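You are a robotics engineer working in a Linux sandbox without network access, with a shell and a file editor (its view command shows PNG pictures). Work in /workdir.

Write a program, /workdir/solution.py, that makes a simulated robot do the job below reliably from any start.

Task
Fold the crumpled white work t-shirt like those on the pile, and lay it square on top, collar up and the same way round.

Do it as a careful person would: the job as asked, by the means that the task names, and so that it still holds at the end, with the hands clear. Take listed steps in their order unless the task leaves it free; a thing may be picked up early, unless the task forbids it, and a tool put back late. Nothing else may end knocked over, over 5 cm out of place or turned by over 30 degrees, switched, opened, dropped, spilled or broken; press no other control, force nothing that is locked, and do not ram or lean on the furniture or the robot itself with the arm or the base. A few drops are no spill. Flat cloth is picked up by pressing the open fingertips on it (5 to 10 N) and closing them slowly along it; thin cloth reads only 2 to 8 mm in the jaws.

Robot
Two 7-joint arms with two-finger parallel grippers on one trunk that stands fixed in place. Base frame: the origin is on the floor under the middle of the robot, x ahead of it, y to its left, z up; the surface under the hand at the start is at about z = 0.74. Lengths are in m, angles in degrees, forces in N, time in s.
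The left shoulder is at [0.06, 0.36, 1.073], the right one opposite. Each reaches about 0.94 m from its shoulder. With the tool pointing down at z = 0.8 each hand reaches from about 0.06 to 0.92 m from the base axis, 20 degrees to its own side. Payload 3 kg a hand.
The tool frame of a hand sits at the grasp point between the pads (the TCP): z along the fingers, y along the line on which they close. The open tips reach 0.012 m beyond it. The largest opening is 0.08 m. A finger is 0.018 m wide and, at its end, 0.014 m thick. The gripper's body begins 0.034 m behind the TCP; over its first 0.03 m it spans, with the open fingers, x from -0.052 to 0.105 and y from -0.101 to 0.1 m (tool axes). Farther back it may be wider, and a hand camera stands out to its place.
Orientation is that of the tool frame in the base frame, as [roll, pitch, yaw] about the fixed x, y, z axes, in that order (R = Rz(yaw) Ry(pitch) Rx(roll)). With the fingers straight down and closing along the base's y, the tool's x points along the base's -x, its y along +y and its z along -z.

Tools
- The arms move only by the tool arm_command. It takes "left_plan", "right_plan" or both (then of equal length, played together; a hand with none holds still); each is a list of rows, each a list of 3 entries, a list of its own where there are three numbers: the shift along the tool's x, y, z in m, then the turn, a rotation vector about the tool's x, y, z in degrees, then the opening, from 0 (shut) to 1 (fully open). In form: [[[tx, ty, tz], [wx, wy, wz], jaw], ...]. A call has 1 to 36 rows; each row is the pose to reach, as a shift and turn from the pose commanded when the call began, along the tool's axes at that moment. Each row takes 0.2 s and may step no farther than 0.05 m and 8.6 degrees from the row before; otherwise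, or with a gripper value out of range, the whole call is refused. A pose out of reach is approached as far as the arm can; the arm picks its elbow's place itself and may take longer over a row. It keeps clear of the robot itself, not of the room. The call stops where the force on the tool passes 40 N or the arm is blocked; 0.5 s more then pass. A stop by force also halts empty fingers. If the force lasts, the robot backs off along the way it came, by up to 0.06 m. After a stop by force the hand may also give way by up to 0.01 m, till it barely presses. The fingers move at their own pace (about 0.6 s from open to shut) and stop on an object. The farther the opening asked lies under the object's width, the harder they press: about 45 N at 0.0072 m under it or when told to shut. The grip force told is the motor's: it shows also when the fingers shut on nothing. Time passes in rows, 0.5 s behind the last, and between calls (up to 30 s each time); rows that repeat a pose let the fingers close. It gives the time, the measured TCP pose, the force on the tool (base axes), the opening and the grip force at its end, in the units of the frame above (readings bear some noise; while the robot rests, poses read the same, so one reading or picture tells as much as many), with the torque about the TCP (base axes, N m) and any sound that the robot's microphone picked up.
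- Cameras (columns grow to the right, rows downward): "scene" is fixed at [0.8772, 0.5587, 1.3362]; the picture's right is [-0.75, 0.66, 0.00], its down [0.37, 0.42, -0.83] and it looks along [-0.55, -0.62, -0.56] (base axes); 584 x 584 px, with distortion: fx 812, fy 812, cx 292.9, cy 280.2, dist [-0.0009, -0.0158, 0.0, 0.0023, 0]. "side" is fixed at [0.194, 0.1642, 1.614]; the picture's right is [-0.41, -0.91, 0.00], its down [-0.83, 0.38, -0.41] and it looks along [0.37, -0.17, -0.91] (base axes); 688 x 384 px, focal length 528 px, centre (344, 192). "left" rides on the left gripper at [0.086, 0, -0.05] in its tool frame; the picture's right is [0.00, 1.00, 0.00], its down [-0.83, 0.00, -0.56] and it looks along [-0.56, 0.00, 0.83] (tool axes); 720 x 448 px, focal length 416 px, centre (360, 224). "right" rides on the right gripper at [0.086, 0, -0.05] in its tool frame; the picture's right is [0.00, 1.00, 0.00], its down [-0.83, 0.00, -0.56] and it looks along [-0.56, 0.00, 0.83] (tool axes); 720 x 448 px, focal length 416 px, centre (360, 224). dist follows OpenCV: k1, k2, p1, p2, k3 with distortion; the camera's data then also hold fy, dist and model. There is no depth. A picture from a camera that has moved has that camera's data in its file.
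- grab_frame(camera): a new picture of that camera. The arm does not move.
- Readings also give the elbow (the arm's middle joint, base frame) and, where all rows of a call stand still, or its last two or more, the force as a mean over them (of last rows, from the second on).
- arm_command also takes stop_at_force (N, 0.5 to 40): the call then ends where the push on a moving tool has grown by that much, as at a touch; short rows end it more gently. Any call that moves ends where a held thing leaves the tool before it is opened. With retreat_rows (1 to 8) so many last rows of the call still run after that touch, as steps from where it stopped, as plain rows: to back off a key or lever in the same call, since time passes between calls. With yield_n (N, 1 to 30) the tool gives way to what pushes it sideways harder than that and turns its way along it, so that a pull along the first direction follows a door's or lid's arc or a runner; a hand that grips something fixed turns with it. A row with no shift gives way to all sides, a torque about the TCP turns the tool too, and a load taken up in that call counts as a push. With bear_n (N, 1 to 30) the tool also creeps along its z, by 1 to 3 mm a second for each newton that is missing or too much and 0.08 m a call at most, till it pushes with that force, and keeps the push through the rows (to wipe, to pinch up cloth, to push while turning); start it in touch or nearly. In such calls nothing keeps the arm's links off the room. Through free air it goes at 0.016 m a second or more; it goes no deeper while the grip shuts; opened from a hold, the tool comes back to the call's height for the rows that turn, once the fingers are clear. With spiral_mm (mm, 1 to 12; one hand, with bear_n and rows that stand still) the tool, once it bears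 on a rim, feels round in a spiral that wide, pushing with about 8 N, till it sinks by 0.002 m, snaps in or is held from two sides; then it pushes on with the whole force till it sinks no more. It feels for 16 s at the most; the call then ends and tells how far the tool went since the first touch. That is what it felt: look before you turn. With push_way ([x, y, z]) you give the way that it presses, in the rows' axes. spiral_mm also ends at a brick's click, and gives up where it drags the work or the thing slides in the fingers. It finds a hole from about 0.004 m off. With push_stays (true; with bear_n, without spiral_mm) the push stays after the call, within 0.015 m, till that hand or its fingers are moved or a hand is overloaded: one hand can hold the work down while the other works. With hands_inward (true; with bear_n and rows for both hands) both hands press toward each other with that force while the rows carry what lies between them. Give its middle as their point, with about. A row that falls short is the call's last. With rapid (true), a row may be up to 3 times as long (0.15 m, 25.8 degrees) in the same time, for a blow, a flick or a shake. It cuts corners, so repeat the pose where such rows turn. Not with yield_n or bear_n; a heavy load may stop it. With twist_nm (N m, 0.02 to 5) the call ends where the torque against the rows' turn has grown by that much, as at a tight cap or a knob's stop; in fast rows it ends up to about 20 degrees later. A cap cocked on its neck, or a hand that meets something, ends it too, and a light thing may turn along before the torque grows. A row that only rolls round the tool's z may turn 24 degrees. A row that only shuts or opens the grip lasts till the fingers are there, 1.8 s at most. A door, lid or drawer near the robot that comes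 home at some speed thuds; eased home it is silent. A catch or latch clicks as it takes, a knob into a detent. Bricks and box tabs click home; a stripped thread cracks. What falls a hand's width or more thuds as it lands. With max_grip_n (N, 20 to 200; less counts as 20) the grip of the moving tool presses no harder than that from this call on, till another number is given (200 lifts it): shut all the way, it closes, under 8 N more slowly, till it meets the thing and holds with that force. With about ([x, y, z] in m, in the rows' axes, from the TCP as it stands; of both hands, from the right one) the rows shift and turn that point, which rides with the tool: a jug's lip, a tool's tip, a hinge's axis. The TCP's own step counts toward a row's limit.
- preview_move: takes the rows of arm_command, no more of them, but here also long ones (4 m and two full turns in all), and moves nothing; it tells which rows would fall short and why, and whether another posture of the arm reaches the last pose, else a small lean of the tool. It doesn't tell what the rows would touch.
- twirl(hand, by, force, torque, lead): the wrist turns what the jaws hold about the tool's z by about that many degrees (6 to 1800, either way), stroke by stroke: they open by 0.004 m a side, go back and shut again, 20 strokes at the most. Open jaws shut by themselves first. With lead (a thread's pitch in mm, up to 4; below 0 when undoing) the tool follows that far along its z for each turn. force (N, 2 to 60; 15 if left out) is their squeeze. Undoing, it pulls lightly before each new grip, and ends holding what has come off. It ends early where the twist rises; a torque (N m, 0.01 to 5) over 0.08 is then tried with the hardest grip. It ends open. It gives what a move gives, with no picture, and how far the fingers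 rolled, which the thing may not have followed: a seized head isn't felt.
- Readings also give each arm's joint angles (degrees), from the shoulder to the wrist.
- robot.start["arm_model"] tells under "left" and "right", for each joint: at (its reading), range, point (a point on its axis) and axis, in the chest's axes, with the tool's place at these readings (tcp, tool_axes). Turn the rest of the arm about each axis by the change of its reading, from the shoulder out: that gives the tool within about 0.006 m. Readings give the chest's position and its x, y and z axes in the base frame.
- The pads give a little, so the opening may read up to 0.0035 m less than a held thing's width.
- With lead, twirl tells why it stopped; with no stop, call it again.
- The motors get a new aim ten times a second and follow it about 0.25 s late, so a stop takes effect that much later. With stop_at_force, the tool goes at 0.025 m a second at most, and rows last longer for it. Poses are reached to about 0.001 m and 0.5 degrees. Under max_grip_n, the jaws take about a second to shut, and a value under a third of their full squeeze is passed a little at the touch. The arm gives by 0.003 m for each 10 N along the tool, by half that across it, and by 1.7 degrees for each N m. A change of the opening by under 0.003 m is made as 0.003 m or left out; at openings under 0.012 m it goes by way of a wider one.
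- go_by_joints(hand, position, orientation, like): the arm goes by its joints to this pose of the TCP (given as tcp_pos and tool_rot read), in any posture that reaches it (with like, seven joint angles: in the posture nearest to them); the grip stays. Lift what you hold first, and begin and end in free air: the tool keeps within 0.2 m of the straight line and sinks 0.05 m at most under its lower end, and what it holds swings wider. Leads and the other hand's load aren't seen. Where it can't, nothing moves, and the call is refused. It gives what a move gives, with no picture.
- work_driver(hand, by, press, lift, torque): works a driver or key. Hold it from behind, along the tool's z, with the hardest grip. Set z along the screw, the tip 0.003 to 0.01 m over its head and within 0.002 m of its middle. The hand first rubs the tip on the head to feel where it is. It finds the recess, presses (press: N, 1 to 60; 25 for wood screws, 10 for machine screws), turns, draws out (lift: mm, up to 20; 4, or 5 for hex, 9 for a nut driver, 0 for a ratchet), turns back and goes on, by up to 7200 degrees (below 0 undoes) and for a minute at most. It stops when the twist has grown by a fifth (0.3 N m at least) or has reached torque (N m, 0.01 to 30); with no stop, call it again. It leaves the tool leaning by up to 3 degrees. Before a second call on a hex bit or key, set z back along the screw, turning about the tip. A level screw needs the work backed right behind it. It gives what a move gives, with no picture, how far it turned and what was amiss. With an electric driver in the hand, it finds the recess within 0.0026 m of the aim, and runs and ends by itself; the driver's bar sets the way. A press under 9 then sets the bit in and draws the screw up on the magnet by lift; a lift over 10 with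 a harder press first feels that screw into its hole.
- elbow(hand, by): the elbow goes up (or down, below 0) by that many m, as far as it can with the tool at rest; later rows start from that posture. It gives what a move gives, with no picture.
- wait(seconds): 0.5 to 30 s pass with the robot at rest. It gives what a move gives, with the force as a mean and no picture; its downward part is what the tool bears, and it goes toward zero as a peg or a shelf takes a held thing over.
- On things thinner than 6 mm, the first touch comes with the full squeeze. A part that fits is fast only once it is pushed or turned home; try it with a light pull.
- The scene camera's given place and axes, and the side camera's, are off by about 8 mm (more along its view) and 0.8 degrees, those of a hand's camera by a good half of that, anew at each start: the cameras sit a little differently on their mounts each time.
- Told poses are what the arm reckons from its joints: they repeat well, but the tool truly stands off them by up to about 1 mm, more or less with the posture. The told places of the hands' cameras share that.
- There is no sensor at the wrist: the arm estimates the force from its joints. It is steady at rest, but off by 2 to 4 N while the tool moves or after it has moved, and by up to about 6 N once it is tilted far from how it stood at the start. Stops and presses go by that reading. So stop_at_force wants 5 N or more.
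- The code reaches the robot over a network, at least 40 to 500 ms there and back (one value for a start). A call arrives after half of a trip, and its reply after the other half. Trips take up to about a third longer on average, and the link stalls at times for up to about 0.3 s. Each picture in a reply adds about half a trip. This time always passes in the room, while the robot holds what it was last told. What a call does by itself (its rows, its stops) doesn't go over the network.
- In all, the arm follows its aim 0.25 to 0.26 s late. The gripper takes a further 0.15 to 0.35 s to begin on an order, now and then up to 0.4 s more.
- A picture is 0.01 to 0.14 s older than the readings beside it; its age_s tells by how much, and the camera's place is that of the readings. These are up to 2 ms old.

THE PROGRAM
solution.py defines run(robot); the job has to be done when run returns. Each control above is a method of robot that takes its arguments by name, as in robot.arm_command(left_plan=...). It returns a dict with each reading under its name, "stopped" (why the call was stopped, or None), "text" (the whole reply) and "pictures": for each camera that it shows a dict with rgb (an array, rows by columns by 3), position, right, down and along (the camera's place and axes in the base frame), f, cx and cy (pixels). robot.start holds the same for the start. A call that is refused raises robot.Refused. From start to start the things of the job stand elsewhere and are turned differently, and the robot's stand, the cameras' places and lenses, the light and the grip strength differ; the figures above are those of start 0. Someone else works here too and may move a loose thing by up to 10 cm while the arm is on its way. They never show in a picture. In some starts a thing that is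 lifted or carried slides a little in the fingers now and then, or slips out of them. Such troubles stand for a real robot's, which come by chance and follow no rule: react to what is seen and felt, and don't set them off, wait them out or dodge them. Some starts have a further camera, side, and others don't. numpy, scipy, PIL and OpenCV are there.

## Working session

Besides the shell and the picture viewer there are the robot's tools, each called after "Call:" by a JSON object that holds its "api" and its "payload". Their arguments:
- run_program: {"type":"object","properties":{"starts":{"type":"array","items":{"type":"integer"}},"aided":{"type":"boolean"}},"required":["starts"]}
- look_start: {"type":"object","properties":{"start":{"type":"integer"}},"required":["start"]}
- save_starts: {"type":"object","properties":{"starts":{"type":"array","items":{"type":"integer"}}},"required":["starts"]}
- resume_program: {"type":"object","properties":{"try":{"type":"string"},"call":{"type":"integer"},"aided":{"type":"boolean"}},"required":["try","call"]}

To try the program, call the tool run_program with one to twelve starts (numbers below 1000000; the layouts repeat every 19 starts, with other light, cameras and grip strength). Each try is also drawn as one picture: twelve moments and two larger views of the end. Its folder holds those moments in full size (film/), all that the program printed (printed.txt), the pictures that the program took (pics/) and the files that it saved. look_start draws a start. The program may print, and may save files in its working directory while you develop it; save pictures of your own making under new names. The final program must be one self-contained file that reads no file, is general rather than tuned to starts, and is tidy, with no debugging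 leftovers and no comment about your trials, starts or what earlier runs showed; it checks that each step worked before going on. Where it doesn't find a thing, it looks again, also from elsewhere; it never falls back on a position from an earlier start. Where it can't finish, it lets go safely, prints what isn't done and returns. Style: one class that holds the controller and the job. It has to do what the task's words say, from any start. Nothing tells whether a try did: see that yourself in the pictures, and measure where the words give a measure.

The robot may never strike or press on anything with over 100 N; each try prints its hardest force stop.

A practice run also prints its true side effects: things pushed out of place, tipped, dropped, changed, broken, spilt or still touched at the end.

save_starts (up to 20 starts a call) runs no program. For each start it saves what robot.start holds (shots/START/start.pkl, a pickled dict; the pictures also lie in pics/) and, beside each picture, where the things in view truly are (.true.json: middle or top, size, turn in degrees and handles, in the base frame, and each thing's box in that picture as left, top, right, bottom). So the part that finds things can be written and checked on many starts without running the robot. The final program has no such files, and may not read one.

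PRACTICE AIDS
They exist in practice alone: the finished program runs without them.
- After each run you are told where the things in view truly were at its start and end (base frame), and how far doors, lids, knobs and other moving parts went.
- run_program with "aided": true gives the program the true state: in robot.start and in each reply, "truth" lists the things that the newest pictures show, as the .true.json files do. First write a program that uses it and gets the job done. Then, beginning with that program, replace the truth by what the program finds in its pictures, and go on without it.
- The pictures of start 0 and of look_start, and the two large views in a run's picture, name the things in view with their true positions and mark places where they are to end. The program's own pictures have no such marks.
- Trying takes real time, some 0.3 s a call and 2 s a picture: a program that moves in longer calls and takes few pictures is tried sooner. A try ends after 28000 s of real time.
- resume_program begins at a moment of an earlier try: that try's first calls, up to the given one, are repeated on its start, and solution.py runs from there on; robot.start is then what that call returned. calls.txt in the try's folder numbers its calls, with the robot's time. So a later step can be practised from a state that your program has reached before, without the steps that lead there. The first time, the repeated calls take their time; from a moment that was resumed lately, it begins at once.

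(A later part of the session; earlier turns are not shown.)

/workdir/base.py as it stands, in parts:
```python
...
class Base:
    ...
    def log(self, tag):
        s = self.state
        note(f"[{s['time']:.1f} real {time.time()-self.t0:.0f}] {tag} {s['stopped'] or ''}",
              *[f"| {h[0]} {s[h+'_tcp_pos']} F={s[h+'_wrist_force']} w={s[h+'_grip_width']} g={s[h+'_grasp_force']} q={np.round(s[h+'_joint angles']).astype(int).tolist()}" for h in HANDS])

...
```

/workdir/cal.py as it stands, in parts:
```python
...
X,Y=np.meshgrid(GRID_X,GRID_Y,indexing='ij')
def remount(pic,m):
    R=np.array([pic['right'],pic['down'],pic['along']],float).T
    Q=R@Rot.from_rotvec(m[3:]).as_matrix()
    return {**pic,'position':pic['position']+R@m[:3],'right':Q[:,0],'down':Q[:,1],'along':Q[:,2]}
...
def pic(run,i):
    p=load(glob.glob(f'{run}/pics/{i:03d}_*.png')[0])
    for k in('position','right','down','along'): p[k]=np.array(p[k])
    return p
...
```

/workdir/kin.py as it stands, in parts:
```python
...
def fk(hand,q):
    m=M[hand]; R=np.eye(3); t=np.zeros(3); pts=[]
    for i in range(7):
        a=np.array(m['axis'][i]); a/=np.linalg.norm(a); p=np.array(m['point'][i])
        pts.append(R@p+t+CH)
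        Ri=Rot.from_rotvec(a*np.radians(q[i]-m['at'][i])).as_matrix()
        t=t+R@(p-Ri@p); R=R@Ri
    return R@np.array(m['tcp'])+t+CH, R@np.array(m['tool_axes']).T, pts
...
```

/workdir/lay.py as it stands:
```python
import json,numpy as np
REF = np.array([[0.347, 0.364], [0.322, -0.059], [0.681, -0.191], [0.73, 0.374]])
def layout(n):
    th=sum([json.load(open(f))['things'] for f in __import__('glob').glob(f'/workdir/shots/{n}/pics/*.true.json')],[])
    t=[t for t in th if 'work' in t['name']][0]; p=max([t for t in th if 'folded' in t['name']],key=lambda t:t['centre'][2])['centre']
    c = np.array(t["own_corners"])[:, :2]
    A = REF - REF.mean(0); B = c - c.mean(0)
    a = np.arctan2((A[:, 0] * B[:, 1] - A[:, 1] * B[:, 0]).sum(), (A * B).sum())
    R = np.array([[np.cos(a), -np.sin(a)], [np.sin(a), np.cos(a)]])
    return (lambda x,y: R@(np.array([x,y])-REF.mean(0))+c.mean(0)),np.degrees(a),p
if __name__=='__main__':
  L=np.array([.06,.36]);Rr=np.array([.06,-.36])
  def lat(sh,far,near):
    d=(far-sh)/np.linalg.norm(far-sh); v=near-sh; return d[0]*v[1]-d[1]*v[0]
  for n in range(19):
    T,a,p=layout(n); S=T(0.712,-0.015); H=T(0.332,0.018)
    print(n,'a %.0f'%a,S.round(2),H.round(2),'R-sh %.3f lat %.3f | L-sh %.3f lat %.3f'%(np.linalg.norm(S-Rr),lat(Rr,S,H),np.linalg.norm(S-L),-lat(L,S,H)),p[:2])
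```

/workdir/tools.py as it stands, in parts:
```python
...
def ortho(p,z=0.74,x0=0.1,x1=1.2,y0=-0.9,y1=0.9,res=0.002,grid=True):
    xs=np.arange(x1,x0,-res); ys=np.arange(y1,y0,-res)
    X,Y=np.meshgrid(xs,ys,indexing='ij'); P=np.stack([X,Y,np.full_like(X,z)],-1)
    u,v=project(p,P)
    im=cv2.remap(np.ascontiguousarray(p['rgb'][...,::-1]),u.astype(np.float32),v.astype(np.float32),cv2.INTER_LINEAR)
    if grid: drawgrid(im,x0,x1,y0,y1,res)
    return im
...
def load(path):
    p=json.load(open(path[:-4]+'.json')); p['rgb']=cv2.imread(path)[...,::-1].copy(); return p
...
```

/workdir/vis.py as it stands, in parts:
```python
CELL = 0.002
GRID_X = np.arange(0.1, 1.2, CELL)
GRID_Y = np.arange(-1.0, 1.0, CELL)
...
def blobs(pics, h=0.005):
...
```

View /workdir/v/o.jpg

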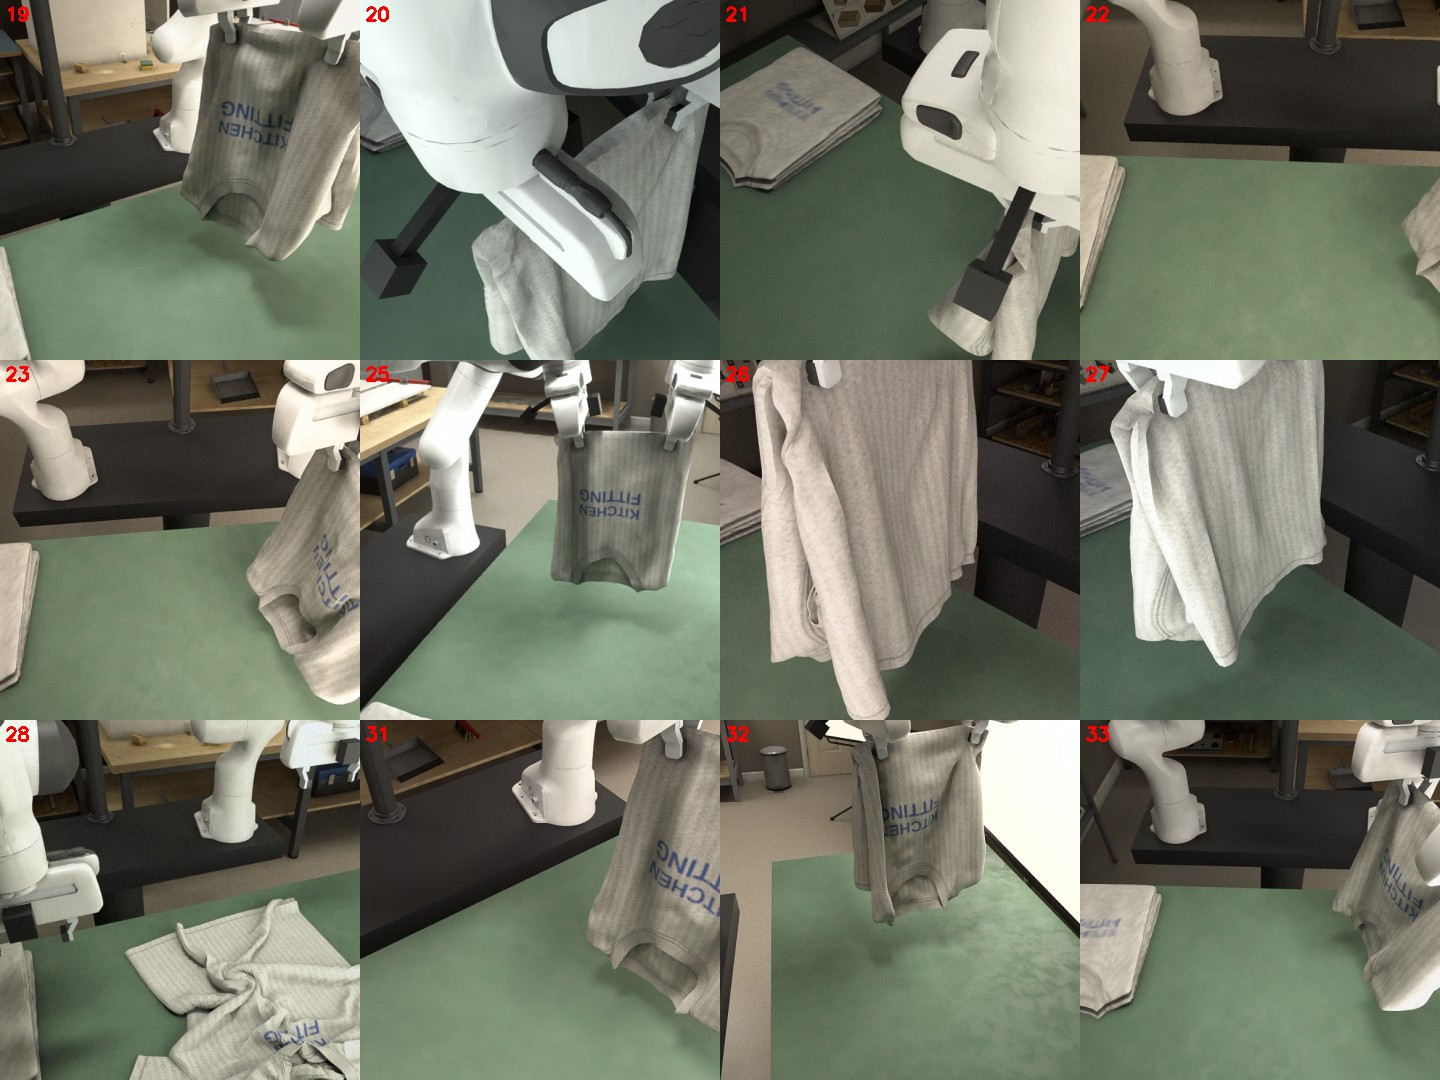

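```bash
cd /workdir && grep -A30 "raise" runs/012_start31/log.txt | grep -v truth | cut -c1-700 | head -24; python3 lay.py | cut -c1-90; sed -n 1,60p kin.py
```

```text
[56.5 real 655] raise  | l [0.7043, 0.1979, 1.1863] F=[1.6, 1.6, -2.2] w=0.0061 g=21.5 q=[-5, 35, 31, 53, -11, 105, -148] | r [0.5196, 0.1579, 1.1857] F=[0.4, 1.1, -2.0] w=0.0076 g=25.2 q=[45, 19, 7, 79, -10, 73, 42]
   hang 0.39 tilt 8 dy 0.0
[62.9 real 772] carry  | l [0.5728, -0.4, 1.1734] F=[0.9, 3.8, -1.4] w=0.0053 g=42.9 q=[44, 55, 22, 48, -10, 20, -27] | r [0.5992, -0.5861, 1.199] F=[0.3, -0.7, -0.9] w=0.0075 g=24.7 q=[1, 6, -27, 92, 6, 85, -124]
   hang 0.35 tilt 6 dy 0.0
   hang 0.3 tilt 1 dy 0.0
   hang 0.25 tilt 0 dy 0.0
   hang 0.2 tilt 0 dy 0.0
   hang 0.15 tilt 0 dy 0.0
   hang 0.1 tilt 0 dy 0.0
   hang 0.05 tilt 0 dy 0.0
   hang 0 tilt 0 dy 0.0
   SHORT left [0.245, -0.449, 0.812] [0.281, -0.449, 0.863, -90.0, -0.0, -13.0, 0.0] [54.2, 72.7, 43.7, 48.6, -43.6, 56.8, -3.0]
   SHORT right [0.245, -0.639, 0.812] [0.281, -0.64, 0.864, 90.034, -11.535, 12.076, 0.0] [-13.0, -0.7, -38.4, 152.8, -2.7, 44.4, -139.1]
[68.6 real 868] lay stopped in row 21 (left hand): the arm was blocked (arm near the other arm); the commanded pose is now the measured one | l [0.2807, -0.4489, 0.8634] F=[1.5, 0.3, -0.9] w=0.0053 g=43.5 q=[54, 73, 44, 49, -44, 57, -3] | r [0.2807, -0.6403, 0.8643] F=[0.5, -0.2, -2.0] w=0.0074 g=25.1 q=[-13, -1, -38, 153, -3, 44, -139]
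   TEXT time: 68.6 left_tcp_pos: [0.2807, -0.4489, 0.8634] left_tool_rot: [179.8, 14.3, 89.8] left_wrist_force: [1.5, 0.3, -0.9] left_moment: [0.01, 0.23, 0.01] left_grip_width: 0.0053 left_grasp_force: 43.5 left_joint angles: [54.2, 72.7, 43.7, 48.6, -43.6, 56.8, -3.0] left_elbow: [0.2009, 0.068, 1.11] right_tcp_pos: [0.2807, -0.6403, 0.8643] right_tool_rot: [168.3, 12.0, -91.2] right_wrist_force: [0.5, -0.2, -2.0] right_moment: [0.08, 0.14, -0.21] right_grip_width: 0.0074 right_grasp_force: 25.1 right_joint angles: [-13.0, -0.7, -38.4, 152.8, -2.7, 44.4, -139.1] right_elbow: [0.1081, -0.4238, 1.39] 
[70.6 real 895] release  | l [0.3017, -0.4054, 0.9639] F=[1.8, 1.9, 0.1] w=0.0323 g=0.1 q=[43, 57, 47, 67, -40, 58, -2] | r [0.3007, -0.6393, 0.9659] F=[-0.8, 1.2, -0.4] w=0.0324 g=0.1 q=[-14, -15, -35, 147, -10, 63, -131]
[72.9 real 898] away  | l [0.4507, -0.0507, 1.0396] F=[0.9, 1.8, 1.9] w=0.0323 g=0.1 q=[-24, 17, 75, 116, -19, 61, -30] | r [0.4495, -0.5942, 1.0392] F=[2.5, -0.6, -0.3] w=0.0324 g=0.1 q=[-10, -15, -20, 139, -6, 55, -86]
[75.2 real 899] look  | l [0.5507, 0.2478, 1.1401] F=[0.0, 2.4, -0.6] w=0.0323 g=0.1 q=[-43, -17, 51, 120, 14, 72, -58] | r [0.3792, -0.5245, 1.2898] F=[0.9, 1.1, -0.4] w=0.08 g=0.0 q=[-17, -20, -4, 105, -10, 115, -23]
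0 a 0 [ 0.71 -0.02] [0.33 0.02] R-sh 0.738 lat 0.207 | L-sh 0.752 lat 0.161 [0.469, -0.394
1 a 1 [ 0.8  -0.11] [ 0.42 -0.09] R-sh 0.781 lat 0.144 | L-sh 0.881 lat 0.183 [0.569, -0.4
2 a 8 [ 0.76 -0.01] [ 0.38 -0.04] R-sh 0.777 lat 0.150 | L-sh 0.790 lat 0.200 [0.519, -0.4
3 a 0 [ 0.7  -0.22] [ 0.32 -0.18] R-sh 0.656 lat 0.115 | L-sh 0.861 lat 0.230 [0.469, -0.5
4 a 7 [ 0.7  -0.14] [ 0.31 -0.16] R-sh 0.672 lat 0.109 | L-sh 0.810 lat 0.248 [0.469, -0.5
5 a 12 [ 0.71 -0.02] [ 0.33 -0.07] R-sh 0.735 lat 0.135 | L-sh 0.758 lat 0.230 [0.469, -0.
6 a -6 [ 0.66 -0.01] [0.29 0.06] R-sh 0.699 lat 0.250 | L-sh 0.707 lat 0.134 [0.419, -0.39
7 a 5 [ 0.79 -0.06] [ 0.41 -0.06] R-sh 0.791 lat 0.147 | L-sh 0.845 lat 0.188 [0.569, -0.4
8 a 6 [ 0.81 -0.05] [ 0.42 -0.05] R-sh 0.809 lat 0.144 | L-sh 0.849 lat 0.186 [0.569, -0.4
9 a 8 [0.85 0.03] [0.47 0.01] R-sh 0.880 lat 0.152 | L-sh 0.852 lat 0.165 [0.569, -0.394]
10 a -0 [ 0.67 -0.09] [ 0.29 -0.06] R-sh 0.665 lat 0.182 | L-sh 0.761 lat 0.201 [0.419, -0
11 a 13 [ 0.7  -0.02] [ 0.32 -0.07] R-sh 0.722 lat 0.134 | L-sh 0.740 lat 0.237 [0.419, -0
12 a 12 [ 0.67 -0.11] [ 0.3  -0.16] R-sh 0.664 lat 0.097 | L-sh 0.773 lat 0.269 [0.419, -0
import numpy as np, pickle
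from scipy.spatial.transform import Rotation as Rot
from scipy.optimize import least_squares
S=pickle.load(open('/workdir/shots/0/start.pkl','rb'))
M=S['arm_model']; CH=np.array([0,0,1.073])
def fk(hand,q):
    m=M[hand]; R=np.eye(3); t=np.zeros(3); pts=[]
    for i in range(7):
        a=np.array(m['axis'][i]); a/=np.linalg.norm(a); p=np.array(m['point'][i])
        pts.append(R@p+t+CH)
        Ri=Rot.from_rotvec(a*np.radians(q[i]-m['at'][i])).as_matrix()
        t=t+R@(p-Ri@p); R=R@Ri
    return R@np.array(m['tcp'])+t+CH, R@np.array(m['tool_axes']).T, pts
def ik(hand,pos,R,q0=None):
    m=M[hand]; q0=np.array(m['at'] if q0 is None else q0,float); rg=np.array(m['range'])
    def f(q):
        p,Rq,_=fk(hand,q); return np.r_[p-pos,0.3*Rot.from_matrix(Rq@R.T).as_rotvec(),1e-5*(q-q0)]
    r=least_squares(f,np.clip(q0,rg[:,0]+.1,rg[:,1]-.1),bounds=(rg[:,0],rg[:,1]))
    return r.x,np.linalg.norm(r.fun[:6])
DOWN=np.diag([-1.,1,-1])
def ori(yaw=0,pitch=0,roll=0):
    # pitch>0: fingertips point along the hand's forward way
    return Rot.from_euler('ZYX',[yaw,-pitch,roll],degrees=True).as_matrix()@DOWN
if __name__=='__main__':
    for z in (0.75,0.85,1.0,1.15,1.3,1.4,1.5):
        row=[]
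        for pitch in (-34,-15,0,15,30,45,60,90):
            lo,hi=0.3,1.1
            for _ in range(8):
                mid=(lo+hi)/2
                q,e=ik('left',np.array([0.06+mid,0.36,z]),ori(0,pitch))
                if e<0.001: lo=mid
                else: hi=mid
            row.append(f'{pitch}:{lo:.3f}')
        print(z,row)Traceback (most recent call last):
  File "/workdir/lay.py", line 16, in <module>
    T,a,p=layout(n); S=T(0.712,-0.015); H=T(0.332,0.018)
          ~~~~~~^^^
  File "/workdir/lay.py", line 5, in layout
    t=[t for t in th if 'work' in t['name']][0]; p=max([t for t in th if 'folded' in t['name']],key=lambda t:t['centre'][2])['centre']
                                                   ~~~^^^^^^^^^^^^^^^^^^^^^^^^^^^^^^^^^^^^^^^^^^^^^^^^^^^^^^^^^^^^^^^^^^^^^^
ValueError: max() iterable argument is empty
```

```bash
cd /workdir && cat > gap.py <<'EOF'
import kin,numpy as np
def chain(h,q):
    p,R,pts=kin.fk(h,q); return np.array(pts+[p-0.10*R[:,2],p])
def gaps(ql,qr):
    A,B=chain('left',ql),chain('right',qr); t=np.linspace(0,1,12)[:,None]; out=[]
    for i in range(8):
        for j in range(8):
            a=A[i]+(A[i+1]-A[i])*t; b=B[j]+(B[j+1]-B[j])*t
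            out.append((round(float(np.linalg.norm(a[:,None]-b,axis=2).min()),3),i,j))
    return sorted(out)
if __name__=='__main__':
    ql,qr=[54.2, 72.7, 43.7, 48.6, -43.6, 56.8, -3.0],[-13.0, -0.7, -38.4, 152.8, -2.7, 44.4, -139.1]
    print(chain('left',ql).round(3),chain('right',qr).round(3)); print(gaps(ql,qr)[:14])
    import re,glob
    for f in sorted(glob.glob('runs/01[12]_*/log.txt')):
        L=[l for l in open(f) if '] lay' in l]
        if len(L)<2: continue
        q=[eval(x) for x in re.findall(r'q=(\[.*?\])',L[-1])]
        g=gaps(*q); print(f[5:-8],re.findall(r'\| l (\[.*?\])',L[-1])[0],[x for x in g if x[1]<7 or x[2]<7][:2],[x for x in g if x[2]<4][:1],'STOP' if 'stopped' in L[-1] else '')
EOF
python3 gap.py
```

```text
[[ 0.06   0.36   1.073]
 [ 0.06   0.36   1.073]
 [ 0.237  0.115  1.167]
 [ 0.201  0.068  1.11 ]
 [ 0.276 -0.312  1.043]
 [ 0.276 -0.312  1.043]
 [ 0.28  -0.424  0.961]
 [ 0.28  -0.424  0.961]
 [ 0.281 -0.449  0.864]] [[ 0.06  -0.36   1.073]
 [ 0.06  -0.36   1.073]
 [ 0.056 -0.359  1.389]
 [ 0.108 -0.424  1.39 ]
 [ 0.267 -0.619  1.088]
 [ 0.267 -0.619  1.088]
 [ 0.3   -0.661  0.961]
 [ 0.3   -0.661  0.961]
 [ 0.281 -0.64   0.865]]
[(0.191, 7, 7), (0.223, 3, 0), (0.223, 3, 1), (0.223, 4, 0), (0.223, 4, 1), (0.223, 5, 0), (0.223, 5, 1), (0.225, 5, 5), (0.225, 6, 5), (0.225, 7, 5), (0.23, 7, 6), (0.232, 5, 7), (0.232, 6, 7), (0.233, 5, 3)]
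011_start0 [0.2945, -0.2998, 0.8131] [(0.222, 7, 5), (0.222, 7, 6)] [(0.243, 5, 3)] 
011_start10 [0.2445, -0.3796, 0.8128] [(0.24, 5, 5), (0.24, 6, 5)] [(0.248, 5, 3)] 
011_start11 [0.2472, -0.3461, 0.8115] [(0.222, 5, 5), (0.222, 6, 5)] [(0.237, 5, 3)] 
011_start12 [0.2466, -0.4311, 0.8104] [(0.231, 5, 5), (0.231, 6, 5)] [(0.238, 5, 3)] 
011_start15 [0.2954, -0.349, 0.8126] [(0.216, 5, 5), (0.216, 6, 5)] [(0.231, 5, 3)] 
011_start16 [0.2452, -0.3586, 0.8132] [(0.208, 5, 7), (0.208, 6, 7)] [(0.229, 5, 3)] 
011_start17 [0.2955, -0.438, 0.8115] [(0.159, 5, 7), (0.159, 6, 7)] [(0.2, 5, 3)] 
011_start18 [0.2446, -0.3494, 0.8135] [(0.232, 5, 5), (0.232, 5, 7)] [(0.249, 5, 3)] 
011_start2 [0.3456, -0.3425, 0.8126] [(0.236, 5, 5), (0.236, 6, 5)] [(0.251, 5, 3)] 
011_start5 [0.2946, -0.3261, 0.8123] [(0.248, 5, 5), (0.248, 6, 5)] [(0.258, 5, 3)] 
011_start6 [0.2456, -0.2875, 0.8127] [(0.246, 5, 7), (0.246, 6, 7)] [(0.275, 5, 3)] 
012_start19 [0.2956, -0.3075, 0.8133] [(0.206, 5, 5), (0.206, 6, 5)] [(0.223, 5, 3)] 
012_start20 [0.3946, -0.4067, 0.8122] [(0.219, 7, 5), (0.219, 7, 6)] [(0.233, 5, 3)] 
012_start21 [0.3467, -0.3533, 0.8107] [(0.221, 5, 7), (0.221, 6, 7)] [(0.239, 5, 3)] 
012_start22 [0.2938, -0.4938, 0.8132] [(0.246, 7, 5), (0.246, 7, 6)] [(0.278, 3, 0)] 
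012_start23 [0.296, -0.4474, 0.8119] [(0.227, 5, 5), (0.227, 6, 5)] [(0.233, 5, 3)] 
012_start25 [0.2451, -0.3061, 0.8131] [(0.22, 5, 7), (0.22, 6, 7)] [(0.246, 5, 3)] 
012_start26 [0.3946, -0.3449, 0.8136] [(0.235, 5, 5), (0.235, 6, 5)] [(0.245, 5, 3)] 
012_start27 [0.3954, -0.3556, 0.8125] [(0.211, 5, 5), (0.211, 5, 7)] [(0.228, 5, 3)] 
012_start31 [0.2807, -0.4489, 0.8634] [(0.223, 3, 0), (0.223, 3, 1)] [(0.223, 3, 0)] STOP
012_start32 [0.2957, -0.3973, 0.8125] [(0.226, 5, 5), (0.226, 6, 5)] [(0.237, 5, 3)] 
012_start33 [0.3438, -0.3991, 0.8124] [(0.223, 5, 5), (0.223, 6, 5)] [(0.233, 5, 3)] 
```

```bash
cd /workdir && cat > cal6.py <<'EOF'
from cal import *
import tools
REF = np.array([[0.347, 0.364], [0.322, -0.059], [0.681, -0.191], [0.73, 0.374]])
res=0.0007; X0,X1,Y0,Y1=0.28,0.80,-0.24,0.44
out=None; lines=[]
for run in sorted(glob.glob('runs/012_*')):
    n=int(run.split('start')[1])%19; m=np.load(f'dev/m_{run[5:]}.npy')
    f=sorted(p for p in glob.glob(run+'/pics/*_right.png') if '/000' not in p)[:3]
    C,A,B=[remount(pic(run,int(p.split('/')[-1][:3])),m) for p in f]
    t=[t for t in sum([json.load(open(f))['things'] for f in glob.glob(f'shots/{n}/pics/*.true.json')],[]) if 'work' in t['name']][0]
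    c=np.array(t['own_corners'])[:,:2]; a_=REF-REF.mean(0); b_=c-c.mean(0)
    a=np.arctan2((a_[:,0]*b_[:,1]-a_[:,1]*b_[:,0]).sum(),(a_*b_).sum()); R=np.array([[np.cos(a),-np.sin(a)],[np.sin(a),np.cos(a)]])
    bl,_=blobs([C,A,B]); P=bl[0]
    M=np.zeros(X.shape,np.uint8); M[np.round((P[:,0]-GRID_X[0])/CELL).astype(int),np.round((P[:,1]-GRID_Y[0])/CELL).astype(int)]=1
    k=max(cv2.findContours(M,cv2.RETR_EXTERNAL,cv2.CHAIN_APPROX_NONE)[0],key=len)[:,0]
    Q=(np.c_[GRID_X[k[:,1]],GRID_Y[k[:,0]]]-c.mean(0))@R+REF.mean(0); lines.append(Q)
    if n==0: out=tools.ortho(A,0.748,X0,X1,Y0,Y1,res,True)
    print(run,len(bl),[round(len(p)*CELL**2,3) for p in bl])
rng=np.random.default_rng(0)
for Q in lines: cv2.polylines(out,[np.c_[(Y1-Q[:,1])/res,(X1-Q[:,0])/res].astype(np.int32)],True,rng.integers(0,255,3).tolist(),1)
for x,y in((0.712,0.004),(0.334,0.065)): cv2.circle(out,(int((Y1-y)/res),int((X1-x)/res)),6,(0,0,255),2)
cv2.imwrite('v/o.jpg',out,[1,90])
EOF
python3 cal6.py
```

```text
runs/012_start19 2 [0.189, 0.101]
runs/012_start20 2 [0.193, 0.099]
runs/012_start21 2 [0.192, 0.102]
runs/012_start22 2 [0.191, 0.105]
runs/012_start23 2 [0.191, 0.105]
runs/012_start25 2 [0.192, 0.103]
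runs/012_start26 2 [0.193, 0.102]
runs/012_start27 2 [0.193, 0.102]
runs/012_start28 2 [0.196, 0.102]
runs/012_start31 2 [0.188, 0.105]
runs/012_start32 2 [0.194, 0.104]
runs/012_start33 2 [0.193, 0.104]
```

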